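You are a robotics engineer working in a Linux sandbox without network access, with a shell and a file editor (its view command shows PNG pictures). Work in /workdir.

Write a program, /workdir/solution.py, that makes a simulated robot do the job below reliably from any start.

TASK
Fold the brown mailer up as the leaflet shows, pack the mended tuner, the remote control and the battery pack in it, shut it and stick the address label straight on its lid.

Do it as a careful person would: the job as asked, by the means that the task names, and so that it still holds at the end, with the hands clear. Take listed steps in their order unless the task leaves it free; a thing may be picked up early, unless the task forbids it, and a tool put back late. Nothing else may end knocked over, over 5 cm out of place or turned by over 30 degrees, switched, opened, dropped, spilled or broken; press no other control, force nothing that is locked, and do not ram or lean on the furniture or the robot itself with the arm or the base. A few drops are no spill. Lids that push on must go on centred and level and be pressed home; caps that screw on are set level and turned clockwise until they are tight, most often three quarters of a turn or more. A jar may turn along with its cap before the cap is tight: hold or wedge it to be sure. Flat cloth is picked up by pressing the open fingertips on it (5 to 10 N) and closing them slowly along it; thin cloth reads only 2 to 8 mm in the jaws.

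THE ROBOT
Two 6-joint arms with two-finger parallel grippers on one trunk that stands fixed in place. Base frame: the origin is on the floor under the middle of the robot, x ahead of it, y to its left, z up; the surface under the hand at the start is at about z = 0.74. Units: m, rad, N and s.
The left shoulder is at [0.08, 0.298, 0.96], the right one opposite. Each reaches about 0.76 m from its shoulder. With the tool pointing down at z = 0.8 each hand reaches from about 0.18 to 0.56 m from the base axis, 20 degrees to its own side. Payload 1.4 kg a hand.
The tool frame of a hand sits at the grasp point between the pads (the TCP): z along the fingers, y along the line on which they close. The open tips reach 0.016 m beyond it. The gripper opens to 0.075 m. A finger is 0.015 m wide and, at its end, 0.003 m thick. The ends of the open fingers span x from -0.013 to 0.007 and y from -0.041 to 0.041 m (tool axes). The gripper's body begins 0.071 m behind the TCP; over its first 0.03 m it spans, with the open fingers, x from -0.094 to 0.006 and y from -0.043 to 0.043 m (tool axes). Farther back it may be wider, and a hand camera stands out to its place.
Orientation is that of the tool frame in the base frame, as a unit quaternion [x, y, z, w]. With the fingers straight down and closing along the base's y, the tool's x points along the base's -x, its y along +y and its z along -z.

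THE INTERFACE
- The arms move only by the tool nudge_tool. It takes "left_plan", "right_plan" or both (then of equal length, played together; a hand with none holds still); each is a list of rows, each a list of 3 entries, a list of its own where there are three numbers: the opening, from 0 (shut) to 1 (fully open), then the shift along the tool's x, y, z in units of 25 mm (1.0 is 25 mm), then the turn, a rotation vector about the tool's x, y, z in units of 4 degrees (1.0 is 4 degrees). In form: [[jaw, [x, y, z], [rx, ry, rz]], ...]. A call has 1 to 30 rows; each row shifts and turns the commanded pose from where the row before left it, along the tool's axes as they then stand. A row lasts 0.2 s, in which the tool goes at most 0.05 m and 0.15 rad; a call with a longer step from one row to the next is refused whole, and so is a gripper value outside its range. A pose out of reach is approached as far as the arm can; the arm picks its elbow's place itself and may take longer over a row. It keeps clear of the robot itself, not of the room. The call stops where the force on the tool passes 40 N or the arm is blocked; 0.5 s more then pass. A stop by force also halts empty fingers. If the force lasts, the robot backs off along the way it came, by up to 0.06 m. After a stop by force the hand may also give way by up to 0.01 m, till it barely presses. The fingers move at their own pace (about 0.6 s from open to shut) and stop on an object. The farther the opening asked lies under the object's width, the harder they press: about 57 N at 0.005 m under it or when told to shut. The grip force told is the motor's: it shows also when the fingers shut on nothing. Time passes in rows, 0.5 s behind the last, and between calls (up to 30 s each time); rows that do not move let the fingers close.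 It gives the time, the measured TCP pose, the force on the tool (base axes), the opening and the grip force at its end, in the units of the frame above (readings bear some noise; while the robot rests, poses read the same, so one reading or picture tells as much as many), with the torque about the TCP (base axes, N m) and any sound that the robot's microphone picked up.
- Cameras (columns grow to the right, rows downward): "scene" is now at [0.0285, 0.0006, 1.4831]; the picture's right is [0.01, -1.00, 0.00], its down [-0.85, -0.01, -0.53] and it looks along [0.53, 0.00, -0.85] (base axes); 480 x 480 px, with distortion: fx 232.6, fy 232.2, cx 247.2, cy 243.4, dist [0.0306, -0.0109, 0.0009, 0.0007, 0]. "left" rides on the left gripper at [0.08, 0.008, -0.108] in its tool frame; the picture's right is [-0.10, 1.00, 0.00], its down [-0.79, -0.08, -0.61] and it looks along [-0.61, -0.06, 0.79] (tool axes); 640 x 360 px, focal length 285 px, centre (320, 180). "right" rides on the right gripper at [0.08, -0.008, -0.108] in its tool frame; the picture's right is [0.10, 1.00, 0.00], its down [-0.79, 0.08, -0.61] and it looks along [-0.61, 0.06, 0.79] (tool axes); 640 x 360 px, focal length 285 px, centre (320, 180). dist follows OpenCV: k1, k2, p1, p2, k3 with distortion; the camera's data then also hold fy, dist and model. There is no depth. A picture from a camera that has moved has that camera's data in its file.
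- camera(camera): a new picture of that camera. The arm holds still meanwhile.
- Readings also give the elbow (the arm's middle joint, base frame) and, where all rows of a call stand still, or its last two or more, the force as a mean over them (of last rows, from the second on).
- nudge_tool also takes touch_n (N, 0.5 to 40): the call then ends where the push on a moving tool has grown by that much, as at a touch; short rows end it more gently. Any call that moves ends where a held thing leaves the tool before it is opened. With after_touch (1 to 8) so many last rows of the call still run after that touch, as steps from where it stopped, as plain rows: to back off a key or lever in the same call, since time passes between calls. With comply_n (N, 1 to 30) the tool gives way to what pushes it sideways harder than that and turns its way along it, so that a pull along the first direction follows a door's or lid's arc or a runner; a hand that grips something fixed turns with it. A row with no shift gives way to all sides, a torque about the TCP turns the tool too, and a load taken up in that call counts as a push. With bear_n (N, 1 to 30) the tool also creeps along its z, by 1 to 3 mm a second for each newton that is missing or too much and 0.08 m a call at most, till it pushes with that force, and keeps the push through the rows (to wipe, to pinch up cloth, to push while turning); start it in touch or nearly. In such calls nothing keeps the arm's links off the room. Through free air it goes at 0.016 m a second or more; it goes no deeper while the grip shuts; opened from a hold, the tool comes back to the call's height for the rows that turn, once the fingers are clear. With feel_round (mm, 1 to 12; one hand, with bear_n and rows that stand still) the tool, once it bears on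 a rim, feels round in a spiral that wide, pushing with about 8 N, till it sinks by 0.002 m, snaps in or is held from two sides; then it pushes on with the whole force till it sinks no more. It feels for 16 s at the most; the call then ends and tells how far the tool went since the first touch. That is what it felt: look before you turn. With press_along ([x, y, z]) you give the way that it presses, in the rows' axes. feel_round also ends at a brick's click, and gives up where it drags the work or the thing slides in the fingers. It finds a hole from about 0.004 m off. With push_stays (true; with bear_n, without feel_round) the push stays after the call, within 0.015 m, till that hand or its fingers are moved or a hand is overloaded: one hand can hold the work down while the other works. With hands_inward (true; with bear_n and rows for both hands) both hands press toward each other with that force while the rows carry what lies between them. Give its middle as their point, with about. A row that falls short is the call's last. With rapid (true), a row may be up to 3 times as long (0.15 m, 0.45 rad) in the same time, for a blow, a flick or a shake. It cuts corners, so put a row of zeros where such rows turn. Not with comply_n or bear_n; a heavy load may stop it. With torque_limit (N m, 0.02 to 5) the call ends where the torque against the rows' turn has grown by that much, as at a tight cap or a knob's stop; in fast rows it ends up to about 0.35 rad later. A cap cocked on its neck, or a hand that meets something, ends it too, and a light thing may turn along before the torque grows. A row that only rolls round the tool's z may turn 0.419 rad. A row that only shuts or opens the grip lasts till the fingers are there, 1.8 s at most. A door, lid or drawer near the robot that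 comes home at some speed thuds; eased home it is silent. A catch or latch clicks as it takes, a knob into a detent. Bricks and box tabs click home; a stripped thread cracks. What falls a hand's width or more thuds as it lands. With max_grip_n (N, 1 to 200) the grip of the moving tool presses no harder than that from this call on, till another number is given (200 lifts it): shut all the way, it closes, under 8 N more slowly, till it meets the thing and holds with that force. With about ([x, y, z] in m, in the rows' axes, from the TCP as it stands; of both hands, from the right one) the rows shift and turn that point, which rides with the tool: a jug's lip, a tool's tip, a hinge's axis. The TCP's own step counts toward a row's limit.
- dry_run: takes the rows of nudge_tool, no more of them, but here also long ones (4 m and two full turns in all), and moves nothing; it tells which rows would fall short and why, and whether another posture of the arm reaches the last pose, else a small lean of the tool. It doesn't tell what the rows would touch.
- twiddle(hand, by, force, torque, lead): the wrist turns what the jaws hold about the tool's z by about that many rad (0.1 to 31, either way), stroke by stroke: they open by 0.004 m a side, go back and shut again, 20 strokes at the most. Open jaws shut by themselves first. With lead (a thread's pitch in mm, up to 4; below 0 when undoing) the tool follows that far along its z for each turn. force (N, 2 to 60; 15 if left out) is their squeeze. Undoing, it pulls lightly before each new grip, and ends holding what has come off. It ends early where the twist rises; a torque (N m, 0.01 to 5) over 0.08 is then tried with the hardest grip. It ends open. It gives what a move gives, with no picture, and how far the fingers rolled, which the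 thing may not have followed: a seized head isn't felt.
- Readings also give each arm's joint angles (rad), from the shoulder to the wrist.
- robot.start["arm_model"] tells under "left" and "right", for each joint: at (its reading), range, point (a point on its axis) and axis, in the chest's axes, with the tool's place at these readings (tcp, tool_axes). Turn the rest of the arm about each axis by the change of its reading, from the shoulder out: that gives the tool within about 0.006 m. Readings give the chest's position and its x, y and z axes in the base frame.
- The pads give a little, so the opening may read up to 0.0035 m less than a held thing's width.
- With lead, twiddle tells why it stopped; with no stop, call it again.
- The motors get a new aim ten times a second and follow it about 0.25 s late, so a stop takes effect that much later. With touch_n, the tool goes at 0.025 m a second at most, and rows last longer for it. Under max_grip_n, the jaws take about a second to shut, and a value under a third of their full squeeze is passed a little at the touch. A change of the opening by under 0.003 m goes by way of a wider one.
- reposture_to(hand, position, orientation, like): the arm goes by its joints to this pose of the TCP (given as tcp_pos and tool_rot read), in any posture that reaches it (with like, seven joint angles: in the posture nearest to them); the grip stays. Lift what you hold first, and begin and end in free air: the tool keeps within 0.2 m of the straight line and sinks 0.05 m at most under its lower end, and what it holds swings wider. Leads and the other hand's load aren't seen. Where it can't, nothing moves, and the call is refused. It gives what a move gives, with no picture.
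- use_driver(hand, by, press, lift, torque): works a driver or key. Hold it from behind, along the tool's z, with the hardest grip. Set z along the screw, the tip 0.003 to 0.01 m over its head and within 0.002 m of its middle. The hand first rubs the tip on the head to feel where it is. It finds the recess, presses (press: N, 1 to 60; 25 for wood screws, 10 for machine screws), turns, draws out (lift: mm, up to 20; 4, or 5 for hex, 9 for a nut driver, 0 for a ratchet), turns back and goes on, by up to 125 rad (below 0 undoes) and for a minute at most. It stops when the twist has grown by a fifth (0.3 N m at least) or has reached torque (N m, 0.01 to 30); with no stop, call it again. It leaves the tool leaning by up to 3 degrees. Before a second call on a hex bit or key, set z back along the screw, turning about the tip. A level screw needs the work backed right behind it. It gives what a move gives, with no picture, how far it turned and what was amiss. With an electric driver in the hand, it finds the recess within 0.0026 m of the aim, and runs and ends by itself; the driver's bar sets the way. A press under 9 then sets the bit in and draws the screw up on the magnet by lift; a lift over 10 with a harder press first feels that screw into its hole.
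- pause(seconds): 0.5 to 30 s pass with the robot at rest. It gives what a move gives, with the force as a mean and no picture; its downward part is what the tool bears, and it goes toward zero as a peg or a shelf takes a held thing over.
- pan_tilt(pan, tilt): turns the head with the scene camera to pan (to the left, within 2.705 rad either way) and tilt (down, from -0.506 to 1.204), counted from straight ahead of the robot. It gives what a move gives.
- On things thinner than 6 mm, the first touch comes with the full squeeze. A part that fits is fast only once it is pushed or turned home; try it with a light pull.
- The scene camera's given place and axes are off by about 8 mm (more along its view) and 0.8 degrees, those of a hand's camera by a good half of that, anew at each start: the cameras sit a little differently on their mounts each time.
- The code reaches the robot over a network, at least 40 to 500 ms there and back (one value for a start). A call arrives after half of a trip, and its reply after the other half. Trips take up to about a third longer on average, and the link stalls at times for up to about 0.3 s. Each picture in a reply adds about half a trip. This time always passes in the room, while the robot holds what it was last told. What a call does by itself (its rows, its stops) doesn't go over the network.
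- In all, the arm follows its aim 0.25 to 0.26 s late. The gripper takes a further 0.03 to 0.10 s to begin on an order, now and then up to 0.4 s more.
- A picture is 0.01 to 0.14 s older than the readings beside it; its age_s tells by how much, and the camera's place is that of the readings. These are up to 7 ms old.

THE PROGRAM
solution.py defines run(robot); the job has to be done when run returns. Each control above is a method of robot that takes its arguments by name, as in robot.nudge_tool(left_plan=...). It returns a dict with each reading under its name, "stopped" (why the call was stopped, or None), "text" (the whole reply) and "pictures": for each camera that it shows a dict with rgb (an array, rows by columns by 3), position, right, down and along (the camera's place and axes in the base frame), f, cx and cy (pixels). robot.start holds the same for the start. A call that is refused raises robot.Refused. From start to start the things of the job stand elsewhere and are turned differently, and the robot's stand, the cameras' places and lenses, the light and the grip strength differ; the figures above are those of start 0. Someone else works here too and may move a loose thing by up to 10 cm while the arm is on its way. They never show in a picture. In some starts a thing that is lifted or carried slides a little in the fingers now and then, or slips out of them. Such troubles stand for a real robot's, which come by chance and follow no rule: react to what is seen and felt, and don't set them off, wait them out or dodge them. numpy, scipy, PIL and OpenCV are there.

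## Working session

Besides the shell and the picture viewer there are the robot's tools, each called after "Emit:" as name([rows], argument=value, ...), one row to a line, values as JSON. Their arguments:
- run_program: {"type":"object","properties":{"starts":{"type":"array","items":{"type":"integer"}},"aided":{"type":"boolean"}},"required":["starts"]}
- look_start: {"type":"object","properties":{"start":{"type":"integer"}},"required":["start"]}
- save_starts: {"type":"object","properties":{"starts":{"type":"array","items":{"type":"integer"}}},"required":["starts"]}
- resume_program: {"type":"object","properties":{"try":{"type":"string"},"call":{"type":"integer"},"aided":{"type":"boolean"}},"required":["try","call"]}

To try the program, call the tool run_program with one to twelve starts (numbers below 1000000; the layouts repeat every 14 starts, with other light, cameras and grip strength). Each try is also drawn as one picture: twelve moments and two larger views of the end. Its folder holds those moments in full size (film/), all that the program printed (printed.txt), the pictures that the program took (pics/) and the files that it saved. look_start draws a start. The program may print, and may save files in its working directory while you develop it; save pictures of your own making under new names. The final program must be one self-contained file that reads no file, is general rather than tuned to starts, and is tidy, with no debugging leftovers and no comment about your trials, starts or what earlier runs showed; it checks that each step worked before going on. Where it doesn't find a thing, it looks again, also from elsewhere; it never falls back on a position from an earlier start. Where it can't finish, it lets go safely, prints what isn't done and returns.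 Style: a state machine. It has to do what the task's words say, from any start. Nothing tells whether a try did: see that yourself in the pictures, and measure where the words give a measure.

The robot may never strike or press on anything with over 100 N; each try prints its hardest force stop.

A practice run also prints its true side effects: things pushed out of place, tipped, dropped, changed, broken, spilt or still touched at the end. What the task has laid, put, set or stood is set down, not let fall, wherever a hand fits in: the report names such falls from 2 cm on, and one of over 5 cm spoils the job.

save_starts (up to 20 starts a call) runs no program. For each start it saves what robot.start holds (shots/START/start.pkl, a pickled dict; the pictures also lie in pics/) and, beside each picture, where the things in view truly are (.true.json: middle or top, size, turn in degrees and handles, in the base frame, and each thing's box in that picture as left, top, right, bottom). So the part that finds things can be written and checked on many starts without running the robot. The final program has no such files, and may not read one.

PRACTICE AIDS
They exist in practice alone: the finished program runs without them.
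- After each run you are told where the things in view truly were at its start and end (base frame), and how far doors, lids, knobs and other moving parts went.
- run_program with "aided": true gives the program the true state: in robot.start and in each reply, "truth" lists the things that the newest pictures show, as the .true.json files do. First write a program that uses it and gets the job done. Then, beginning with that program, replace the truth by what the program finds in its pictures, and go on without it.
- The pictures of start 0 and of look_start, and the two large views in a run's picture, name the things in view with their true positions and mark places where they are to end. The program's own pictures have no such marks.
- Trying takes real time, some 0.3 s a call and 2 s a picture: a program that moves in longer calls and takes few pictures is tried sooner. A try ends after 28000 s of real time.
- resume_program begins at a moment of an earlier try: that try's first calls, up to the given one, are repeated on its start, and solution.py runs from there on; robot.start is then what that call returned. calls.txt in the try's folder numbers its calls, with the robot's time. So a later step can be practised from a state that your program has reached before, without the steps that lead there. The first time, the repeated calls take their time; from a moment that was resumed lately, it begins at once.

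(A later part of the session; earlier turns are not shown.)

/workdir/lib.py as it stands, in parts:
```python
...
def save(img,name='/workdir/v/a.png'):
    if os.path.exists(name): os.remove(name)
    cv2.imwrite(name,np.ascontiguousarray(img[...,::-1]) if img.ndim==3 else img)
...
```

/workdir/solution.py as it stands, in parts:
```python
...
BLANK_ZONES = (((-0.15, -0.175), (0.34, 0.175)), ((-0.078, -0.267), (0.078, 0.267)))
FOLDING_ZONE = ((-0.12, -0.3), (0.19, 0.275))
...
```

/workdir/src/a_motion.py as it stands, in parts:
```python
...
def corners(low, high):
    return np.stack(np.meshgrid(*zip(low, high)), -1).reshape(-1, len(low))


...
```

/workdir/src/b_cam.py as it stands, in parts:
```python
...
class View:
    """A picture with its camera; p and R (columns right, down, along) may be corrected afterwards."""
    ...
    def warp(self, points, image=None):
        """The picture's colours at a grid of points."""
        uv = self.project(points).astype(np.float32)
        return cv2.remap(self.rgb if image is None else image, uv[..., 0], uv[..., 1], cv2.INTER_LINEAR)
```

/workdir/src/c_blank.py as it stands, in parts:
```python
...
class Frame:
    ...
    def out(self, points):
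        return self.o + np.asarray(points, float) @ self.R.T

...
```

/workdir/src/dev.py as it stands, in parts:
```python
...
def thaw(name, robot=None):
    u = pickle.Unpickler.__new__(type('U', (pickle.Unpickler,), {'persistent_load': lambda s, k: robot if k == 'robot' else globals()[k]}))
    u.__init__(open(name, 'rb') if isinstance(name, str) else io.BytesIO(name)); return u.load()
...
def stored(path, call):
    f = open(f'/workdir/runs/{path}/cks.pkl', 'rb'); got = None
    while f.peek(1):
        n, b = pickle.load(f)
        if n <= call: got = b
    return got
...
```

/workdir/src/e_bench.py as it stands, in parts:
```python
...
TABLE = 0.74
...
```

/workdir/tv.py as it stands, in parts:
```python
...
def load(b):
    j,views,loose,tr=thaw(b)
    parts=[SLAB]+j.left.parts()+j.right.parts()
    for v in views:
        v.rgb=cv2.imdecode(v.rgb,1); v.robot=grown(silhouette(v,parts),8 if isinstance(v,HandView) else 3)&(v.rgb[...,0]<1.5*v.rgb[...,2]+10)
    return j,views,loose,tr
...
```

Emit:
run_program(starts=[1,2,3,4,7,8,11,13], aided=true)

```text
start 1: the program ran to its end; ended at 147 s after 100 calls; force stops 0; side effects: none; picture: runs/098_start1/film.png
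truly, at the start (base frame, m): brown mailer middle [0.36, 0.023, 0.741], turned -110.0 degrees; mended tuner middle [0.29, 0.265, 0.749], turned -13.0 degrees; brown mailer inside top [0.364, 0.022, 0.743], turned -110.0 degrees; remote control middle [0.442, 0.327, 0.748], turned -100.0 degrees; battery pack middle [0.659, 0.235, 0.748], turned 19.0 degrees; address label middle [0.321, -0.304, 0.815], turned -121.0 degrees; brown mailer left front ear middle [0.313, 0.178, 0.741], turned to -0.0 degrees (shut 90.0, open 0.0); brown mailer right outer wall middle [0.312, -0.108, 0.741], turned to 0.0 degrees (shut 90.0, open 0.0); brown mailer right front ear middle [0.222, -0.063, 0.741], turned to -0.0 degrees (shut 90.0, open 0.0); brown mailer right wall top middle [0.298, -0.145, 0.741], turned to 0.0 degrees (shut 90.0, open 0.0); brown mailer left wall top middle [0.423, 0.192, 0.741], turned to 0.0 degrees (shut 90.0, open 0.0); brown mailer left outer wall middle [0.409, 0.154, 0.741], turned to -0.0 degrees (shut 90.0, open 0.0); brown mailer left inner wall middle [0.437, 0.228, 0.741], turned to 0.0 degrees (shut 90.0, open 0.0); brown mailer right inner wall middle [0.284, -0.182, 0.741], turned to 0.0 degrees (shut 90.0, open 0.0); brown mailer front wall middle [0.267, 0.058, 0.741], turned to 0.0 degrees (shut 90.0, open 0.0); brown mailer right back ear middle [0.408, -0.132, 0.741], turned to 0.0 degrees (shut 90.0, open 0.0)
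truly, at the end (base frame, m): brown mailer middle [0.362, 0.035, 0.742], turned -93.0 degrees; mended tuner middle [0.34, 0.34, 0.749], turned 9.0 degrees; brown mailer inside top [0.366, 0.035, 0.743], turned -93.0 degrees; remote control middle [0.504, 0.341, 0.748], turned -84.0 degrees; battery pack middle [0.659, 0.235, 0.748], turned 19.0 degrees; address label middle [0.321, -0.304, 0.815], turned -121.0 degrees; brown mailer left outer wall middle [0.368, 0.175, 0.741], turned to -0.0 degrees (shut 90.0, open 0.0); brown mailer right back ear middle [0.455, -0.099, 0.742], turned to 0.0 degrees (shut 90.0, open 0.0); brown mailer right outer wall middle [0.355, -0.105, 0.741], turned to -0.0 degrees (shut 90.0, open 0.0); brown mailer left back ear middle [0.467, 0.159, 0.742], turned to 0.0 degrees (shut 90.0, open 0.0); brown mailer left wall top middle [0.37, 0.214, 0.742], turned to 0.2 degrees (shut 90.0, open 0.0); brown mailer right wall top middle [0.353, -0.145, 0.742], turned to 0.3 degrees (shut 90.0, open 0.0); brown mailer left inner wall middle [0.372, 0.254, 0.742], turned to 0.1 degrees (shut 90.0, open 0.0); brown mailer right inner wall middle [0.351, -0.184, 0.742], turned to -0.0 degrees (shut 90.0, open 0.0); brown mailer back wall middle [0.462, 0.03, 0.741], turned to 0.0 degrees (shut 90.0, open 0.0); brown mailer left front ear middle [0.269, 0.168, 0.742], turned to 0.0 degrees (shut 90.0, open 0.0)
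truly, parts that move: brown mailer left front ear turns from 90 (shut) to 0 (open) degrees: -0 at the start, -0 to -0 on the way, 0 at the end; brown mailer right outer wall turns from 90 (shut) to 0 (open) degrees: 0 at the start, 0 to 0 on the way, -0 at the end; brown mailer right front ear turns from 90 (shut) to 0 (open) degrees: -0 at the start, -0 to -0 on the way, 0 at the end; brown mailer right wall top turns from 90 (shut) to 0 (open) degrees: 0 at the start, 0 to 0.3 on the way, 0.3 at the end; brown mailer left wall top turns from 90 (shut) to 0 (open) degrees: 0 at the start, 0 to 0.2 on the way, 0.2 at the end; brown mailer left outer wall turns from 90 (shut) to 0 (open) degrees: -0 at the start, -0 to -0 on the way, -0 at the end; brown mailer left inner wall turns from 90 (shut) to 0 (open) degrees: 0 at the start, 0 to 0.1 on the way, 0.1 at the end; brown mailer right inner wall turns from 90 (shut) to 0 (open) degrees: 0 at the start, 0 to 0 on the way, -0 at the end

start 2: the program ran to its end; ended at 134 s after 84 calls; force stops 0; side effects: none; picture: runs/098_start2/film.png
truly, at the start (base frame, m): brown mailer middle [0.424, -0.03, 0.741], turned -92.0 degrees; mended tuner middle [0.594, 0.285, 0.749], turned -173.0 degrees; brown mailer inside top [0.428, -0.03, 0.743], turned -92.0 degrees; remote control middle [0.351, 0.251, 0.748], turned -22.0 degrees; battery pack middle [0.74, 0.183, 0.748], turned 116.0 degrees; address label middle [0.368, -0.364, 0.815], turned -98.0 degrees; brown mailer front wall middle [0.324, -0.027, 0.741], turned to 0.0 degrees (shut 90.0, open 0.0); brown mailer right front ear middle [0.321, -0.155, 0.741], turned to -0.0 degrees (shut 90.0, open 0.0); brown mailer left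 inner wall middle [0.431, 0.189, 0.741], turned to 0.0 degrees (shut 90.0, open 0.0); brown mailer left front ear middle [0.329, 0.102, 0.741], turned to -0.0 degrees (shut 90.0, open 0.0); brown mailer left wall top middle [0.43, 0.15, 0.741], turned to 0.0 degrees (shut 90.0, open 0.0); brown mailer left outer wall middle [0.429, 0.11, 0.741], turned to 0.0 degrees (shut 90.0, open 0.0); brown mailer right outer wall middle [0.42, -0.17, 0.741], turned to -0.0 degrees (shut 90.0, open 0.0); brown mailer right wall top middle [0.419, -0.209, 0.741], turned to 0.0 degrees (shut 90.0, open 0.0); brown mailer right inner wall middle [0.418, -0.249, 0.741], turned to 0.0 degrees (shut 90.0, open 0.0); brown mailer back wall middle [0.525, -0.033, 0.741], turned to 0.0 degrees (shut 90.0, open 0.0)
truly, at the end (base frame, m): brown mailer middle [0.367, -0.025, 0.742], turned -90.0 degrees; brown mailer inside top [0.371, -0.025, 0.743], turned -90.0 degrees; remote control middle [0.442, 0.28, 0.748], turned -93.0 degrees; battery pack middle [0.74, 0.183, 0.748], turned 116.0 degrees; address label middle [0.368, -0.364, 0.815], turned -98.0 degrees; brown mailer left outer wall middle [0.367, 0.115, 0.741], turned to -0.0 degrees (shut 90.0, open 0.0); brown mailer right outer wall middle [0.366, -0.165, 0.741], turned to -0.0 degrees (shut 90.0, open 0.0); brown mailer right back ear middle [0.465, -0.154, 0.742], turned to 0.0 degrees (shut 90.0, open 0.0); brown mailer left back ear middle [0.467, 0.103, 0.742], turned to 0.0 degrees (shut 90.0, open 0.0); brown mailer left wall top middle [0.368, 0.155, 0.742], turned to 0.0 degrees (shut 90.0, open 0.0); brown mailer right wall top middle [0.366, -0.205, 0.742], turned to 0.0 degrees (shut 90.0, open 0.0); brown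 mailer left inner wall middle [0.368, 0.194, 0.742], turned to 0.0 degrees (shut 90.0, open 0.0); brown mailer right inner wall middle [0.366, -0.244, 0.742], turned to 0.0 degrees (shut 90.0, open 0.0); brown mailer back wall middle [0.467, -0.026, 0.742], turned to 0.0 degrees (shut 90.0, open 0.0); brown mailer left front ear middle [0.268, 0.104, 0.742], turned to 0.0 degrees (shut 90.0, open 0.0); brown mailer right front ear middle [0.267, -0.153, 0.742], turned to 0.0 degrees (shut 90.0, open 0.0)
truly, parts that move: brown mailer front wall turns from 90 (shut) to 0 (open) degrees: 0 at the start, 0 to 0 on the way, 0 at the end; brown mailer right front ear turns from 90 (shut) to 0 (open) degrees: -0 at the start, -0 to -0 on the way, 0 at the end; brown mailer left inner wall turns from 90 (shut) to 0 (open) degrees: 0 at the start, 0 to 0 on the way, 0 at the end; brown mailer left front ear turns from 90 (shut) to 0 (open) degrees: -0 at the start, -0 to -0 on the way, 0 at the end; brown mailer left wall top turns from 90 (shut) to 0 (open) degrees: 0 at the start, 0 to 0 on the way, 0 at the end; brown mailer left outer wall turns from 90 (shut) to 0 (open) degrees: 0 at the start, 0 to 0 on the way, -0 at the end; brown mailer right outer wall turns from 90 (shut) to 0 (open) degrees: -0 at the start, -0 to -0 on the way, -0 at the end; brown mailer right wall top turns from 90 (shut) to 0 (open) degrees: 0 at the start, 0 to 0 on the way, 0 at the end

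start 3: the program ran to its end; ended at 199 s after 118 calls; force stops 0; side effects: none; picture: runs/098_start3/film.png
truly, at the start (base frame, m): brown mailer middle [0.349, -0.102, 0.742], turned -105.0 degrees; mended tuner middle [0.548, 0.152, 0.749], turned 28.0 degrees; brown mailer inside top [0.353, -0.103, 0.743], turned -105.0 degrees; remote control middle [0.367, 0.258, 0.748], turned -90.0 degrees; battery pack middle [0.278, 0.143, 0.748], turned 127.0 degrees; address label middle [0.328, -0.455, 0.815], turned -108.0 degrees; folded grey t-shirt middle [0.409, 0.461, 0.769], turned -89.0 degrees; brown mailer front wall middle [0.252, -0.077, 0.742], turned to -0.0 degrees (shut 90.0, open 0.0); brown mailer right outer wall middle [0.314, -0.237, 0.742], turned to -0.0 degrees (shut 90.0, open 0.0); brown mailer right front ear middle [0.221, -0.201, 0.742], turned to -0.0 degrees (shut 90.0, open 0.0); folded grey t-shirt middle [0.426, 0.466, 0.749], turned -91.0 degrees; brown mailer right wall top middle [0.304, -0.276, 0.742], turned to 0.0 degrees (shut 90.0, open 0.0); brown mailer back wall middle [0.447, -0.128, 0.742], turned to 0.0 degrees (shut 90.0, open 0.0); brown mailer right back ear middle [0.412, -0.252, 0.742], turned to -0.0 degrees (shut 90.0, open 0.0); brown mailer right inner wall middle [0.294, -0.314, 0.742], turned to 0.0 degrees (shut 90.0, open 0.0); brown mailer left front ear middle [0.286, 0.048, 0.742], turned to 0.0 degrees (shut 90.0, open 0.0)
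truly, at the end (base frame, m): brown mailer middle [0.354, -0.054, 0.742], turned -93.0 degrees; mended tuner middle [0.501, 0.27, 0.749], turned -5.0 degrees; brown mailer inside top [0.358, -0.055, 0.743], turned -93.0 degrees; remote control middle [0.367, 0.258, 0.748], turned -90.0 degrees; address label middle [0.328, -0.455, 0.815], turned -108.0 degrees; brown mailer left outer wall middle [0.361, 0.085, 0.741], turned to -0.0 degrees (shut 90.0, open 0.0); brown mailer right outer wall middle [0.348, -0.194, 0.741], turned to -0.0 degrees (shut 90.0, open 0.0); brown mailer right back ear middle [0.447, -0.188, 0.742], turned to 0.0 degrees (shut 90.0, open 0.0); brown mailer left back ear middle [0.46, 0.069, 0.742], turned to 0.0 degrees (shut 90.0, open 0.0); brown mailer left wall top middle [0.363, 0.125, 0.742], turned to 0.2 degrees (shut 90.0, open 0.0); brown mailer right wall top middle [0.346, -0.234, 0.742], turned to 0.1 degrees (shut 90.0, open 0.0); brown mailer left inner wall middle [0.365, 0.164, 0.742], turned to 0.1 degrees (shut 90.0, open 0.0); brown mailer right inner wall middle [0.344, -0.273, 0.742], turned to -0.0 degrees (shut 90.0, open 0.0); brown mailer back wall middle [0.455, -0.059, 0.742], turned to -0.0 degrees (shut 90.0, open 0.0); brown mailer left front ear middle [0.262, 0.079, 0.742], turned to 0.0 degrees (shut 90.0, open 0.0); brown mailer right front ear middle [0.249, -0.178, 0.742], turned to 0.0 degrees (shut 90.0, open 0.0)
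truly, parts that move: brown mailer front wall turns from 90 (shut) to 0 (open) degrees: -0 at the start, -0 to -0 on the way, -0 at the end; brown mailer right outer wall turns from 90 (shut) to 0 (open) degrees: -0 at the start, -0 to -0 on the way, -0 at the end; brown mailer right front ear turns from 90 (shut) to 0 (open) degrees: -0 at the start, -0 to -0 on the way, 0 at the end; brown mailer right wall top turns from 90 (shut) to 0 (open) degrees: 0 at the start, 0 to 0.1 on the way, 0.1 at the end; brown mailer back wall turns from 90 (shut) to 0 (open) degrees: 0 at the start, 0 to 0 on the way, -0 at the end; brown mailer right back ear turns from 90 (shut) to 0 (open) degrees: -0 at the start, -0 to 0.1 on the way, 0 at the end; brown mailer right inner wall turns from 90 (shut) to 0 (open) degrees: 0 at the start, 0 to 0 on the way, -0 at the end; brown mailer left front ear turns from 90 (shut) to 0 (open) degrees: 0 at the start, 0 to 0 on the way, 0 at the end

start 4: the program ran to its end; ended at 181 s after 107 calls; force stops 0; side effects: none; picture: runs/098_start4/film.png
truly, at the start (base frame, m): brown mailer middle [0.383, -0.06, 0.741], turned -77.0 degrees; mended tuner middle [0.509, 0.192, 0.749], turned -37.0 degrees; brown mailer inside top [0.387, -0.059, 0.743], turned -77.0 degrees; remote control middle [0.311, 0.248, 0.748], turned -95.0 degrees; battery pack middle [0.654, 0.279, 0.748], turned 46.0 degrees; address label middle [0.33, -0.402, 0.815], turned -108.0 degrees; label feeder middle [0.361, -0.412, 0.777], turned -108.0 degrees; folded grey t-shirt middle [0.409, 0.511, 0.769], turned -89.0 degrees; folded grey t-shirt middle [0.426, 0.516, 0.749], turned -91.0 degrees; brown mailer right inner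 wall middle [0.433, -0.274, 0.741], turned to 0.0 degrees (shut 90.0, open 0.0); brown mailer right front ear middle [0.316, -0.208, 0.741], turned to -0.0 degrees (shut 90.0, open 0.0); brown mailer right wall top middle [0.424, -0.235, 0.741], turned to 0.0 degrees (shut 90.0, open 0.0); white button middle [0.337, 0.739, 0.755], turned -90.0 degrees; brown mailer right outer wall middle [0.415, -0.197, 0.741], turned to -0.0 degrees (shut 90.0, open 0.0); green t-shirt middle [0.578, -0.456, 0.763], its own corners (two of the hem, then the upper outer ends) [[0.646, -0.397, 0.746], [0.562, -0.477, 0.742], [0.535, -0.291, 0.741], [0.7, -0.364, 0.742]], the middle of its top edge [0.594, -0.321, 0.748], 21% lying open; black socket collar middle [0.39, 0.755, 0.753], turned -90.0 degrees
truly, at the end (base frame, m): brown mailer middle [0.36, -0.007, 0.741], turned -88.0 degrees; mended tuner middle [0.351, 0.314, 0.749], turned 3.0 degrees; brown mailer inside top [0.364, -0.007, 0.743], turned -88.0 degrees; remote control middle [0.487, 0.314, 0.748], turned -88.0 degrees; address label middle [0.33, -0.402, 0.815], turned -108.0 degrees; brown mailer right outer wall middle [0.364, -0.147, 0.741], turned to -0.0 degrees (shut 90.0, open 0.0); brown mailer left back ear middle [0.455, 0.125, 0.742], turned to 0.0 degrees (shut 90.0, open 0.0); brown mailer left outer wall middle [0.356, 0.133, 0.741], turned to 0.0 degrees (shut 90.0, open 0.0); brown mailer right back ear middle [0.463, -0.133, 0.742], turned to 0.0 degrees (shut 90.0, open 0.0); brown mailer right wall top middle [0.365, -0.187, 0.742], turned to 0.1 degrees (shut 90.0, open 0.0); brown mailer left wall top middle [0.355, 0.173, 0.742], turned to 0.0 degrees (shut 90.0, open 0.0); brown mailer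 right inner wall middle [0.366, -0.226, 0.742], turned to 0.0 degrees (shut 90.0, open 0.0); brown mailer left inner wall middle [0.354, 0.212, 0.742], turned to -0.0 degrees (shut 90.0, open 0.0); brown mailer back wall middle [0.461, -0.004, 0.741], turned to -0.0 degrees (shut 90.0, open 0.0); brown mailer right front ear middle [0.265, -0.139, 0.742], turned to 0.0 degrees (shut 90.0, open 0.0); brown mailer left front ear middle [0.257, 0.119, 0.742], turned to 0.0 degrees (shut 90.0, open 0.0)
truly, parts that move: brown mailer right inner wall turns from 90 (shut) to 0 (open) degrees: 0 at the start, 0 to 0 on the way, 0 at the end; brown mailer right front ear turns from 90 (shut) to 0 (open) degrees: -0 at the start, -0 to -0 on the way, 0 at the end; brown mailer right wall top turns from 90 (shut) to 0 (open) degrees: 0 at the start, 0 to 0.1 on the way, 0.1 at the end; brown mailer right outer wall turns from 90 (shut) to 0 (open) degrees: -0 at the start, -0 to -0 on the way, -0 at the end; brown mailer left front ear turns from 90 (shut) to 0 (open) degrees: -0 at the start, -0 to -0 on the way, 0 at the end; brown mailer front wall turns from 90 (shut) to 0 (open) degrees: 0 at the start, 0 to 0 on the way, 0 at the end; brown mailer left outer wall turns from 90 (shut) to 0 (open) degrees: -0 at the start, -0 to -0 on the way, 0 at the end; brown mailer left wall top turns from 90 (shut) to 0 (open) degrees: 0 at the start, 0 to 0 on the way, 0 at the end

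start 7: the program ran to its end; ended at 134 s after 67 calls; force stops 0; side effects: none; picture: runs/098_start7/film.png
truly, at the start (base frame, m): brown mailer middle [0.339, -0.079, 0.741], turned -87.0 degrees; mended tuner middle [0.462, 0.175, 0.749], turned 24.0 degrees; brown mailer inside top [0.343, -0.079, 0.743], turned -87.0 degrees; remote control middle [0.224, 0.223, 0.748], turned -91.0 degrees; battery pack middle [0.563, 0.225, 0.748], turned -43.0 degrees; address label middle [0.284, -0.462, 0.815], turned -100.0 degrees; brown mailer front wall middle [0.238, -0.084, 0.741], turned to 0.0 degrees (shut 90.0, open 0.0); brown mailer right outer wall middle [0.345, -0.219, 0.741], turned to -0.0 degrees (shut 90.0, open 0.0); brown mailer right front ear middle [0.245, -0.212, 0.741], turned to -0.0 degrees (shut 90.0, open 0.0); brown mailer right wall top middle [0.347, -0.259, 0.741], turned to 0.0 degrees (shut 90.0, open 0.0); brown mailer left front ear middle [0.234, 0.045, 0.741], turned to -0.0 degrees (shut 90.0, open 0.0); brown mailer back wall middle [0.439, -0.074, 0.741], turned to 0.0 degrees (shut 90.0, open 0.0); brown mailer left wall top middle [0.33, 0.101, 0.741], turned to 0.0 degrees (shut 90.0, open 0.0); brown mailer right back ear middle [0.444, -0.203, 0.741], turned to 0.0 degrees (shut 90.0, open 0.0); brown mailer left outer wall middle [0.332, 0.061, 0.741], turned to 0.0 degrees (shut 90.0, open 0.0); brown mailer left inner wall middle [0.329, 0.14, 0.741], turned to 0.0 degrees (shut 90.0, open 0.0)
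truly, at the end (base frame, m): brown mailer middle [0.339, -0.079, 0.741], turned -87.0 degrees; mended tuner middle [0.462, 0.175, 0.749], turned 24.0 degrees; brown mailer inside top [0.343, -0.079, 0.743], turned -87.0 degrees; remote control middle [0.224, 0.223, 0.748], turned -91.0 degrees; battery pack middle [0.563, 0.225, 0.748], turned -43.0 degrees; address label middle [0.284, -0.462, 0.815], turned -100.0 degrees; label feeder middle [0.317, -0.468, 0.777], turned -100.0 degrees; folded grey t-shirt middle [0.358, 0.461, 0.769], turned -89.0 degrees; folded grey t-shirt middle [0.375, 0.466, 0.749], turned -91.0 degrees; white button middle [0.287, 0.689, 0.755], turned -90.0 degrees; black socket collar middle [0.34, 0.705, 0.753], turned -90.0 degrees; black button middle [0.287, 0.731, 0.755], turned -90.0 degrees; brown mailer right inner wall middle [0.349, -0.298, 0.741], turned to 0.0 degrees (shut 90.0, open 0.0); green t-shirt middle [0.528, -0.506, 0.763], its own corners (two of the hem, then the upper outer ends) [[0.596, -0.446, 0.746], [0.512, -0.527, 0.742], [0.485, -0.341, 0.741], [0.65, -0.414, 0.742]], the middle of its top edge [0.544, -0.371, 0.748], 21% lying open; red socket collar middle [0.34, 0.751, 0.753], turned -90.0 degrees; brown mailer right wall top middle [0.347, -0.259, 0.741], turned to 0.0 degrees (shut 90.0, open 0.0)
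truly, parts that move: brown mailer front wall turns from 90 (shut) to 0 (open) degrees: 0 at the start, 0 to 0 on the way, 0 at the end; brown mailer right outer wall turns from 90 (shut) to 0 (open) degrees: -0 at the start, -0 to -0 on the way, -0 at the end; brown mailer right front ear turns from 90 (shut) to 0 (open) degrees: -0 at the start, -0 to -0 on the way, -0 at the end; brown mailer right wall top turns from 90 (shut) to 0 (open) degrees: 0 at the start, 0 to 0 on the way, 0 at the end; brown mailer left front ear turns from 90 (shut) to 0 (open) degrees: -0 at the start, -0 to -0 on the way, -0 at the end; brown mailer back wall turns from 90 (shut) to 0 (open) degrees: 0 at the start, 0 to 0 on the way, 0 at the end; brown mailer left wall top turns from 90 (shut) to 0 (open) degrees: 0 at the start, 0 to 0 on the way, 0 at the end; brown mailer right back ear turns from 90 (shut) to 0 (open) degrees: 0 at the start, 0 to 0 on the way, 0 at the end

start 8: the program ran to its end; ended at 128 s after 67 calls; force stops 0; side effects: none; picture: runs/098_start8/film.png
truly, at the start (base frame, m): brown mailer middle [0.266, -0.03, 0.741], turned -121.0 degrees; mended tuner middle [0.439, 0.241, 0.749], turned -176.0 degrees; brown mailer inside top [0.269, -0.032, 0.743], turned -121.0 degrees; remote control middle [0.244, 0.238, 0.748], turned -72.0 degrees; battery pack middle [0.496, 0.154, 0.748], turned 26.0 degrees; address label middle [0.265, -0.473, 0.815], turned -90.0 degrees; brown mailer left wall top middle [0.358, 0.124, 0.741], turned to 0.0 degrees (shut 90.0, open 0.0); brown mailer left front ear middle [0.247, 0.131, 0.741], turned to -0.0 degrees (shut 90.0, open 0.0); brown mailer left outer wall middle [0.337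, 0.09, 0.741], turned to -0.0 degrees (shut 90.0, open 0.0); brown mailer left inner wall middle [0.378, 0.158, 0.741], turned to 0.0 degrees (shut 90.0, open 0.0); brown mailer left back ear middle [0.417, 0.03, 0.741], turned to 0.0 degrees (shut 90.0, open 0.0); brown mailer front wall middle [0.18, 0.021, 0.741], turned to 0.0 degrees (shut 90.0, open 0.0); brown mailer back wall middle [0.352, -0.082, 0.741], turned to -0.0 degrees (shut 90.0, open 0.0); brown mailer right outer wall middle [0.194, -0.15, 0.741], turned to -0.0 degrees (shut 90.0, open 0.0); brown mailer right back ear middle [0.285, -0.192, 0.741], turned to 0.0 degrees (shut 90.0, open 0.0); brown mailer lid middle [0.437, -0.132, 0.741], turned to -0.0 degrees (shut 90.0, open 0.0)
truly, at the end (base frame, m): brown mailer middle [0.266, -0.03, 0.741], turned -121.0 degrees; mended tuner middle [0.439, 0.241, 0.749], turned -176.0 degrees; brown mailer inside top [0.269, -0.032, 0.743], turned -121.0 degrees; remote control middle [0.244, 0.238, 0.748], turned -72.0 degrees; battery pack middle [0.496, 0.154, 0.748], turned 26.0 degrees; address label middle [0.265, -0.473, 0.815], turned -90.0 degrees; label feeder middle [0.298, -0.473, 0.777], turned -90.0 degrees; folded grey t-shirt middle [0.359, 0.461, 0.769], turned -89.0 degrees; folded grey t-shirt middle [0.376, 0.466, 0.749], turned -91.0 degrees; white button middle [0.287, 0.689, 0.755], turned -90.0 degrees; black socket collar middle [0.34, 0.705, 0.753], turned -90.0 degrees; black button middle [0.287, 0.731, 0.755], turned -90.0 degrees; red socket collar middle [0.34, 0.751, 0.753], turned -90.0 degrees; white fuse middle [0.293, 0.775, 0.759], turned -90.0 degrees; green t-shirt middle [0.528, -0.506, 0.763], its own corners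 (two of the hem, then the upper outer ends) [[0.596, -0.447, 0.746], [0.512, -0.527, 0.742], [0.485, -0.341, 0.741], [0.65, -0.414, 0.742]], the middle of its top edge [0.544, -0.371, 0.748], 21% lying open; parts board middle [0.375, 0.755, 0.75], turned -90.0 degrees
truly, parts that move: brown mailer left wall top turns from 90 (shut) to 0 (open) degrees: 0 at the start, 0 to 0 on the way, 0 at the end; brown mailer left front ear turns from 90 (shut) to 0 (open) degrees: -0 at the start, -0 to -0 on the way, -0 at the end; brown mailer left outer wall turns from 90 (shut) to 0 (open) degrees: -0 at the start, -0 to -0 on the way, -0 at the end; brown mailer left inner wall turns from 90 (shut) to 0 (open) degrees: 0 at the start, 0 to 0 on the way, 0 at the end; brown mailer left back ear turns from 90 (shut) to 0 (open) degrees: 0 at the start, 0 to 0 on the way, 0 at the end; brown mailer front wall turns from 90 (shut) to 0 (open) degrees: 0 at the start, 0 to 0 on the way, 0 at the end; brown mailer back wall turns from 90 (shut) to 0 (open) degrees: -0 at the start, -0 to -0 on the way, -0 at the end; brown mailer right outer wall turns from 90 (shut) to 0 (open) degrees: -0 at the start, -0 to -0 on the way, -0 at the end

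start 11: the program ran to its end; ended at 158 s after 81 calls; force stops 0; side effects: none; picture: runs/098_start11/film.png
truly, at the start (base frame, m): brown mailer middle [0.386, -0.011, 0.741], turned -87.0 degrees; mended tuner middle [0.547, 0.233, 0.749], turned 5.0 degrees; brown mailer inside top [0.39, -0.011, 0.743], turned -87.0 degrees; remote control middle [0.358, 0.298, 0.748], turned -81.0 degrees; battery pack middle [0.706, 0.187, 0.748], turned -135.0 degrees; address label middle [0.378, -0.364, 0.815], turned -98.0 degrees; brown mailer right front ear middle [0.293, -0.145, 0.741], turned to -0.0 degrees (shut 90.0, open 0.0); brown mailer right outer wall middle [0.393, -0.151, 0.741], turned to -0.0 degrees (shut 90.0, open 0.0); brown mailer front wall middle [0.286, -0.016, 0.741], turned to 0.0 degrees (shut 90.0, open 0.0); brown mailer right wall top middle [0.395, -0.191, 0.741], turned to 0.0 degrees (shut 90.0, open 0.0); brown mailer right inner wall middle [0.397, -0.23, 0.741], turned to 0.0 degrees (shut 90.0, open 0.0); folded grey t-shirt middle [0.458, 0.511, 0.769], turned -89.0 degrees; brown mailer right back ear middle [0.491, -0.135, 0.741], turned to 0.0 degrees (shut 90.0, open 0.0); folded grey t-shirt middle [0.475, 0.516, 0.749], turned -91.0 degrees; brown mailer back wall middle [0.487, -0.006, 0.741], turned to 0.0 degrees (shut 90.0, open 0.0); brown mailer left front ear middle [0.281, 0.113, 0.741], turned to -0.0 degrees (shut 90.0, open 0.0)
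truly, at the end (base frame, m): brown mailer middle [0.372, -0.02, 0.742], turned -89.0 degrees; mended tuner middle [0.519, 0.293, 0.749], turned -1.0 degrees; brown mailer inside top [0.376, -0.02, 0.743], turned -89.0 degrees; remote control middle [0.358, 0.298, 0.748], turned -81.0 degrees; address label middle [0.378, -0.364, 0.815], turned -98.0 degrees; brown mailer right outer wall middle [0.375, -0.16, 0.741], turned to -0.0 degrees (shut 90.0, open 0.0); brown mailer left outer wall middle [0.369, 0.12, 0.741], turned to -0.0 degrees (shut 90.0, open 0.0); brown mailer left back ear middle [0.469, 0.111, 0.742], turned to 0.0 degrees (shut 90.0, open 0.0); brown mailer right back ear middle [0.474, -0.147, 0.742], turned to 0.0 degrees (shut 90.0, open 0.0); brown mailer right wall top middle [0.376, -0.2, 0.742], turned to 0.1 degrees (shut 90.0, open 0.0); brown mailer left wall top middle [0.368, 0.16, 0.742], turned to 0.1 degrees (shut 90.0, open 0.0); brown mailer right inner wall middle [0.377, -0.239, 0.742], turned to 0.0 degrees (shut 90.0, open 0.0); brown mailer left inner wall middle [0.368, 0.199, 0.742], turned to 0.0 degrees (shut 90.0, open 0.0); brown mailer back wall middle [0.473, -0.018, 0.742], turned to 0.0 degrees (shut 90.0, open 0.0); brown mailer right front ear middle [0.276, -0.151, 0.742], turned to 0.0 degrees (shut 90.0, open 0.0); brown mailer left front ear middle [0.27, 0.107, 0.742], turned to 0.0 degrees (shut 90.0, open 0.0)
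truly, parts that move: brown mailer right front ear turns from 90 (shut) to 0 (open) degrees: -0 at the start, -0 to -0 on the way, 0 at the end; brown mailer right outer wall turns from 90 (shut) to 0 (open) degrees: -0 at the start, -0 to -0 on the way, -0 at the end; brown mailer front wall turns from 90 (shut) to 0 (open) degrees: 0 at the start, 0 to 0 on the way, 0 at the end; brown mailer right wall top turns from 90 (shut) to 0 (open) degrees: 0 at the start, 0 to 0.1 on the way, 0.1 at the end; brown mailer right inner wall turns from 90 (shut) to 0 (open) degrees: 0 at the start, 0 to 0 on the way, 0 at the end; brown mailer right back ear turns from 90 (shut) to 0 (open) degrees: 0 at the start, 0 to 0 on the way, 0 at the end; brown mailer back wall turns from 90 (shut) to 0 (open) degrees: 0 at the start, 0 to 0 on the way, 0 at the end; brown mailer left front ear turns from 90 (shut) to 0 (open) degrees: -0 at the start, -0 to -0 on the way, 0 at the end

start 13: the program ran to its end; ended at 114 s after 72 calls; force stops 0; side effects: none; picture: runs/098_start13/film.png
truly, at the start (base frame, m): brown mailer middle [0.338, 0.011, 0.741], turned -94.0 degrees; mended tuner middle [0.51, 0.327, 0.749], turned 35.0 degrees; brown mailer inside top [0.342, 0.011, 0.743], turned -94.0 degrees; remote control middle [0.3, 0.352, 0.748], turned -86.0 degrees; battery pack middle [0.236, 0.275, 0.748], turned -97.0 degrees; address label middle [0.253, -0.364, 0.815], turned -113.0 degrees; brown mailer left inner wall middle [0.354, 0.229, 0.742], turned to 0.0 degrees (shut 90.0, open 0.0); brown mailer left wall top middle [0.351, 0.19, 0.742], turned to 0.0 degrees (shut 90.0, open 0.0); brown mailer left outer wall middle [0.348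, 0.15, 0.741], turned to 0.0 degrees (shut 90.0, open 0.0); brown mailer left front ear middle [0.249, 0.147, 0.741], turned to 0.0 degrees (shut 90.0, open 0.0); brown mailer left back ear middle [0.447, 0.132, 0.741], turned to 0.0 degrees (shut 90.0, open 0.0); brown mailer front wall middle [0.238, 0.018, 0.741], turned to 0.0 degrees (shut 90.0, open 0.0); brown mailer right front ear middle [0.23, -0.11, 0.741], turned to 0.0 degrees (shut 90.0, open 0.0); brown mailer right outer wall middle [0.328, -0.129, 0.741], turned to 0.0 degrees (shut 90.0, open 0.0); brown mailer right wall top middle [0.325, -0.169, 0.742], turned to 0.0 degrees (shut 90.0, open 0.0); brown mailer back wall middle [0.439, 0.003, 0.741], turned to -0.0 degrees (shut 90.0, open 0.0)
truly, at the end (base frame, m): brown mailer middle [0.341, 0.044, 0.742], turned -91.0 degrees; mended tuner middle [0.635, 0.377, 0.749], turned 7.0 degrees; brown mailer inside top [0.345, 0.044, 0.743], turned -91.0 degrees; remote control middle [0.3, 0.352, 0.748], turned -86.0 degrees; battery pack middle [0.236, 0.275, 0.748], turned -97.0 degrees; address label middle [0.253, -0.364, 0.815], turned -113.0 degrees; brown mailer left outer wall middle [0.344, 0.184, 0.741], turned to -0.0 degrees (shut 90.0, open 0.0); brown mailer right outer wall middle [0.338, -0.096, 0.742], turned to 0.0 degrees (shut 90.0, open 0.0); brown mailer right back ear middle [0.437, -0.087, 0.742], turned to 0.1 degrees (shut 90.0, open 0.0); brown mailer left back ear middle [0.443, 0.171, 0.742], turned to 0.0 degrees (shut 90.0, open 0.0); brown mailer left wall top middle [0.344, 0.224, 0.742], turned to 0.2 degrees (shut 90.0, open 0.0); brown mailer right wall top middle [0.337, -0.135, 0.742], turned to 0.1 degrees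 (shut 90.0, open 0.0); brown mailer left inner wall middle [0.345, 0.263, 0.742], turned to 0.0 degrees (shut 90.0, open 0.0); brown mailer back wall middle [0.441, 0.042, 0.742], turned to 0.0 degrees (shut 90.0, open 0.0); brown mailer right inner wall middle [0.336, -0.175, 0.742], turned to -0.0 degrees (shut 90.0, open 0.0); brown mailer left front ear middle [0.244, 0.175, 0.742], turned to 0.0 degrees (shut 90.0, open 0.0)
truly, parts that move: brown mailer left inner wall turns from 90 (shut) to 0 (open) degrees: 0 at the start, 0 to 0 on the way, 0 at the end; brown mailer left wall top turns from 90 (shut) to 0 (open) degrees: 0 at the start, 0 to 0.2 on the way, 0.2 at the end; brown mailer left outer wall turns from 90 (shut) to 0 (open) degrees: 0 at the start, 0 to 0 on the way, -0 at the end; brown mailer left front ear turns from 90 (shut) to 0 (open) degrees: 0 at the start, 0 to 0 on the way, 0 at the end; brown mailer left back ear turns from 90 (shut) to 0 (open) degrees: 0 at the start, 0 to 0 on the way, 0 at the end; brown mailer front wall turns from 90 (shut) to 0 (open) degrees: 0 at the start, 0 to 0 on the way, 0 at the end; brown mailer right front ear turns from 90 (shut) to 0 (open) degrees: 0 at the start, 0 to 0 on the way, 0 at the end; brown mailer right outer wall turns from 90 (shut) to 0 (open) degrees: 0 at the start, 0 to 0 on the way, 0 at the end
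```

```bash
cd /workdir; for s in 1 2 3 4 7 8 11 13; do echo "== $s"; grep -E "PLAN|FAILED|!!|^[a-z_]+: |^## (done|bend)" runs/098_start$s/log.txt | cut -c1-170; done; grep -E "LOOK|^##" runs/098_start7/log.txt | cut -c1-260
```

```text
== 1
PLAN [0.36 0.03] [array([ 0. , -0.7,  0.6,  4.3,  0.7,  0.7]), array([-0.3, -0.3,  0.8,  4.8, -1.5,  0.4])]
PLAN remote control [0.44 0.33] -10 (0, 20) -> [0.5  0.34] 5 0s
PLAN mended tuner [0.29 0.27] -15 (0, 10) -> [0.35 0.34] 8 0s
## bend_wing call 100 t 147 11:13:46 {} ['the mailer is not folded up', 'the mended tuner is not packed', 'the battery pack is not packed', 'the remote control is not pac
== 2
   !! miss left 6 [-44  12  94  76  88 -19]
PLAN [ 0.36  -0.025] [array([-0. , -0.7,  0.7, -1.3,  1.6,  0.4]), array([ 0.3, -0.6,  0.7,  0.9,  1. , -0.7])]
PLAN remote control [0.35 0.25] 69 (0, 20) -> [0.44 0.28] -3 0s
## bend_wing call 84 t 134 11:12:26 {} ['the mailer is not folded up', 'the mended tuner is not packed', 'the battery pack is not packed', 'the remote control is not pack
== 3
PLAN [ 0.349 -0.05 ] [array([ 0.2, -0.5,  0.7,  1.7,  0.7, -0.7]), array([-0.1, -0.5,  0.7,  1.2, -0.3, -2.6])]
PLAN mended tuner [0.55 0.15] 30 (0, 20) -> [0.5  0.27] -4 1s
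PLAN battery pack [0.28 0.15] 35 (270, 20) -> [0.61 0.28] 18 3s
make_room: the battery pack is not between the fingers
## FAILED make_room
PLAN battery pack [0.28 0.15] 35 (270, 20) -> [0.61 0.28] 18 4s
PLAN battery pack [0.26 0.22] 40 (270, 15) -> [0.59 0.27] -3 5s
## bend_wing call 118 t 198 11:15:49 {'make_room': 1} ['the mailer is not folded up', 'the mended tuner is not packed', 'the battery pack is not packed', 'the remote cont
== 4
PLAN [ 0.36 -0.  ] [array([ 0.5, -0.5,  0.7,  2.3,  1.6,  3.8]), array([ 0.1, -0.8,  0.8,  4.3, -0.2, -3.3])]
PLAN remote control [0.31 0.25] -5 (0, 20) -> [0.49 0.32] 2 0s
PLAN mended tuner [0.51 0.2 ] -35 (0, 20) -> [0.35 0.32] 4 0s
PLAN battery pack [0.66 0.28] -40 (0, 30) -> [0.61 0.32] 2 1s
## bend_wing call 107 t 180 11:13:57 {} ['the mailer is not folded up', 'the mended tuner is not packed', 'the battery pack is not packed', 'the remote control is not pac
== 7
PLAN [ 0.339 -0.015] [array([ 0.6, -0.5,  0.9,  5. , -0.5,  4.4]), array([ 0.5, -0.8,  0.7,  1.1,  2.9, -1.3])]
PLAN fails remote control [0.2289 0.2261 0.74  ] -2.0
make_room: the remote control cannot be brought to a free place
## FAILED make_room
PLAN fails remote control [0.2289 0.2261 0.74  ] -2.0
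make_room: the remote control cannot be brought to a free place
## FAILED make_room
## done call 67 t 134 11:12:18 {'make_room': 2} ['the mailer is not folded up', 'the mended tuner is not packed', 'the battery pack is not packed', 'the remote control is
== 8
PLAN [ 0.325 -0.02 ] [array([ 0.2, -0.6,  0.6, -0.3,  1.1, -1. ]), array([ 0. ,  0.2,  0.7,  2.5, -0.3,  5.7])]
PLAN fails remote control [0.2441 0.2357 0.74  ] 18.5
make_room: the remote control cannot be brought to a free place
## FAILED make_room
PLAN fails remote control [0.2441 0.2357 0.74  ] 18.5
make_room: the remote control cannot be brought to a free place
## FAILED make_room
## done call 67 t 128 11:12:14 {'make_room': 2} ['the mailer is not folded up', 'the mended tuner is not packed', 'the battery pack is not packed', 'the remote control is
== 11
PLAN [ 0.36  -0.025] [array([ 0. , -0.4,  0.7,  0.4, -0.7, -0.4]), array([-0.1, -0.1,  0.1, -2.7, -1.6, -4.6])]
PLAN mended tuner [0.54 0.23] 5 (0, 20) -> [0.52 0.29] -1 0s
PLAN battery pack [0.71 0.19] -45 (0, 45) -> [0.61 0.29] -1 1s
   !! miss left 2 [  5  78  24  38  64 -29]
## bend_wing call 81 t 156 11:13:56 {} ['the mailer is not folded up', 'the mended tuner is not packed', 'the battery pack is not packed', 'the remote control is not pack
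== 13
PLAN [0.336 0.055] [array([ 0.5, -0.5,  0.8,  0. ,  1.3,  0.3]), array([ 0.4, -0.6,  0.5,  0.9,  0.8, -2.3])]
PLAN mended tuner [0.51 0.33] 35 (0, 25) -> [0.64 0.38] 8 1s
## bend_wing call 72 t 113 11:12:53 {} ['the mailer is not folded up', 'the mended tuner is not packed', 'the battery pack is not packed', 'the remote control is not pack
## survey call 0 t 0 11:08:30
## make_room call 44 t 92 11:11:02
## FAILED make_room
## release call 47 t 92 11:11:14
## assess call 49 t 101 11:11:17
   LOOK#52 assess+5 q0.40 0.3s mv(-0,-3,0) err(-0,-3,0.1) 
   LOOK#52 assess+5 q0.40 0.3s mv(-0,-3,0) err(-0,-3,0.1) 
   LOOK#52 assess+5 q0.40 0.2s mv(-0,-3,0) err(-0,-3,0.1) 
   LOOK#57 assess+8 q0.39 1.2s mv(1,1,-0) err(1,-2,0.1) F=0 B=0 Lid=-0 lo=3/0 lt=0/0 ro=-0/-0 rt=0/0
   LOOK#57 assess+8 q0.39 1.1s mv(1,1,-0) err(1,-2,0.1) F=0 B=0 Lid=-0 lo=3/0 lt=0/0 ro=-0/-0 rt=0/0
   LOOK#57 assess+8 q0.39 1.1s mv(1,1,-0) err(1,-2,0.1) F=0 B=0 Lid=-0 lo=3/0 lt=0/0 ro=-0/-0 rt=0/0
   LOOK#60 assess+9 q0.40 1.9s mv(0,1,-0) err(1,-1,0.1) F=0 B=1 Lid=-0 T=-0 lfe=0/-0 lbe=0/0 lo=3/0 lt=0/0 li=-8/0 lw=-2 rfe=1/-0 rbe=0 ro=-1/-0 rt=1/0 ri=1/0 rw=0
## make_room call 61 t 124 11:12:00
## FAILED make_room
## give_up call 65 t 130 11:12:15
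## done call 67 t 134 11:12:18 {'make_room': 2} ['the mailer is not folded up', 'the mended tuner is not packed', 'the battery pack is not packed', 'the remote control is not packed', 'the lid is not shut', 'the address label is not stuck straight on the lid']
```

```bash
cd /workdir && sed -n '/PLAN battery/,/## square_blank/p' runs/098_start3/log.txt | grep -v "LOOK" | cut -c1-150; cat runs/098_start3/printed.txt | tail -3; cat pv.py; cat lib.py
```

```text
PLAN battery pack [0.28 0.15] 35 (270, 20) -> [0.61 0.28] 18 3s
#57 pick_up+3: (349,-102)y-15  | le(3,3,-1)F(4,0,0)
   FIND batter left m1.41 [275. 146.] 40.0 err(-3,3,3.0) z0.748 t0
#60 pick_up+10: (349,-102)y-15  | le(-4,3,-3)F(-1,0,3)
#61 pick_up+11: (349,-102)y-15  | le(-2,1,-2)F(-1,0,2)
#62 pick_up+12: (349,-102)y-15  | le(-4,2,0)F(2,0,-2)
make_room: the battery pack is not between the fingers
## FAILED make_room
## release call 66 t 109 11:13:00
#69 release+12: (349,-102)y-15  | le(0,0,0)F(-1,0,0)
#70 release+13: (349,-102)y-15  | le(1,1,0)F(0,0,-3)
#71 release+14: (349,-102)y-15  | le(-1,1,-2)F(-2,-4,-3)
## assess call 71 t 120 11:13:12
#76 assess+7: (349,-102)y-15  | le(-1,-1,-2)F(-3,0,-1) re(0,-2,0)F(3,-2,1)
#84 park+1: (349,-102)y-15  | le(0,1,-1)F(-3,-4,-2) re(0,1,0)F(-2,3,-2)
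## make_room call 84 t 138 11:13:47
PLAN battery pack [0.28 0.15] 35 (270, 20) -> [0.61 0.28] 18 4s
#85 pick_up+3: (349,-102)y-15  | le(1,2,-4)F(0,0,1)
   FIND batter left m0.67 [263. 213.] 37.5 err(-1,-1,-1.5) z0.748 t0
#88 pick_up+6: (349,-102)y-15  | le(0,1,-1)F(-3,-4,-2)
   FIND batter scene m1.59 [264. 216.] 40.0 err(-0,2,1.0) z0.748 t0
## make_room call 90 t 152 11:14:08
PLAN battery pack [0.26 0.22] 40 (270, 15) -> [0.59 0.27] -3 5s
#91 pick_up+3: (349,-102)y-15  | le(7,1,-2)F(-1,1,1)
   FIND batter left m1.40 [262. 218.] 40.0 err(-2,4,1.0) z0.748 t0
#94 pick_up+10: (349,-102)y-15  | le(4,3,-2)F(0,1,2)
#95 pick_up+11: (349,-102)y-15  | le(5,3,-3)F(0,0,2)
#96 pick_up+12: (349,-102)y-15  | le(4,2,-1)F(3,1,-2)
#97 carry+1: (349,-102)y-15  | le(1,0,2)F(1,1,-2)
#98 carry+1: (349,-102)y-15  | le(-4,-3,-8)F(-9,-2,0)
#99 carry+1: (349,-102)y-15  | le(-6,-2,-9)F(1,0,1)
#100 set_down+4: (349,-102)y-15  | le(-1,0,-1)F(3,0,4)
#101 set_down+5: (349,-102)y-15  | le(-2,-1,-2)F(8,1,-1)
#102 set_down+7: (349,-102)y-15  | le(1,0,0)F(-7,-3,0)
## make_room call 102 t 178 11:14:51
## square_blank call 102 t 178 11:14:51
import sys,glob; from lib import *
run=sys.argv[1]; ims=[]
for n in sys.argv[2:]:
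    p=glob.glob(f'/workdir/runs/{run}/pics/{int(n):03d}_*.png')[0] if int(n)>=0 else sorted(glob.glob(f'/workdir/runs/{run}/pics/*.png'))[int(n)]
    i=cv2.imread(p)[...,::-1]
    if 'scene' in p: i=cv2.resize(i[130:310,80:400],None,fx=2,fy=2,interpolation=cv2.INTER_CUBIC)
    ims.append(i)
save(grid(ims,2 if len(ims)>1 else 1))
"""offline access to the program's code: from lib import *"""
import os,sys
os.makedirs('/tmp/lib',exist_ok=True); _d=os.getcwd(); os.chdir('/tmp/lib')
import glob as _g
_src=''.join(open(f).read() for f in sorted(_g.glob('/workdir/src/[a-z]_*.py'))+['/workdir/src/dev.py'])
exec(compile(_src,'src','exec')); os.chdir(_d); print=_print
def save(img,name='/workdir/v/a.png'):
    if os.path.exists(name): os.remove(name)
    cv2.imwrite(name,np.ascontiguousarray(img[...,::-1]) if img.ndim==3 else img)
def grid(ims,cols):
    h=max(i.shape[0] for i in ims);w=max(i.shape[1] for i in ims);rows=-(-len(ims)//cols)
    o=np.zeros((rows*h,cols*w,3),np.uint8)
    for k,i in enumerate(ims):
        if i.ndim==2:i=np.dstack([i]*3)
        o[k//cols*h:k//cols*h+i.shape[0],k%cols*w:k%cols*w+i.shape[1]]=i
    return o
import json
def shot(n):
    st=pickle.load(open(f'/workdir/shots/{n}/start.pkl','rb'));T={}
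    for c in ['scene','left','right']:
        for t in json.load(open(f'/workdir/shots/{n}/pics/000_{c}.true.json'))['things']: T[t['name']]=t
    t=T['brown mailer'];return st,T,Frame([*t['centre'][:2],0.74],t['yaw']+90)
def topview(v,B,us,vs,step,z=0.0):
    u,w=np.meshgrid(np.arange(us[1],us[0],-step),np.arange(vs[1],vs[0],-step),indexing='ij')
    return v.warp(B.out(np.stack([u,w,np.full_like(u,z)],-1))).copy()
def looks(run):
    f=open(f'/workdir/runs/{run}/looks.pkl','rb')
    while f.peek(1): yield pickle.load(f)
```

```bash
cd /workdir && cat > /tmp/map.py <<'EOF'
import sys; sys.path.insert(0,'/workdir')
from lib import *
import lib
ims=[]
for r in sys.argv[1:]:
    n=[int(l.split()[3]) for l in open(f'/workdir/runs/{r}/log.txt') if l.startswith('## make_room')][0]
    j=thaw(stored(r,n+4))[0]
    p=sorted(lib._g.glob(f'/workdir/runs/{r}/pics/*_scene.png'))[2]
    d=json.load(open(p[:-3]+'json'));d['rgb']=cv2.imread(p)[...,::-1].copy();v=View(d);v.p,v.R=j.head
    x,y=np.meshgrid(np.arange(0.9,0.08,-0.002),np.arange(0.65,-0.6,-0.002),indexing='ij')
    im=np.ascontiguousarray(v.warp(np.stack([x,y,x*0+TABLE],-1)))
    px=lambda P:np.c_[(0.65-P[:,1])/0.002,(0.9-P[:,0])/0.002].round().astype(np.int32)
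    for q in px(j.taken): cv2.circle(im,tuple(map(int,q)),0,(255,0,0))
    for F,z in [(j.flat_place,z) for z in BLANK_ZONES]+[(Frame(j.fold_place.o,0),FOLDING_ZONE)]:
        c=corners(*z)[[0,1,3,2]];cv2.polylines(im,[px(F.out(np.c_[c,np.zeros(4)]))],True,(0,255,0))
    ims.append(im)
save(np.hstack(ims))
EOF
python3 /tmp/map.py 098_start7 098_start8
```

```text
(no output)
```

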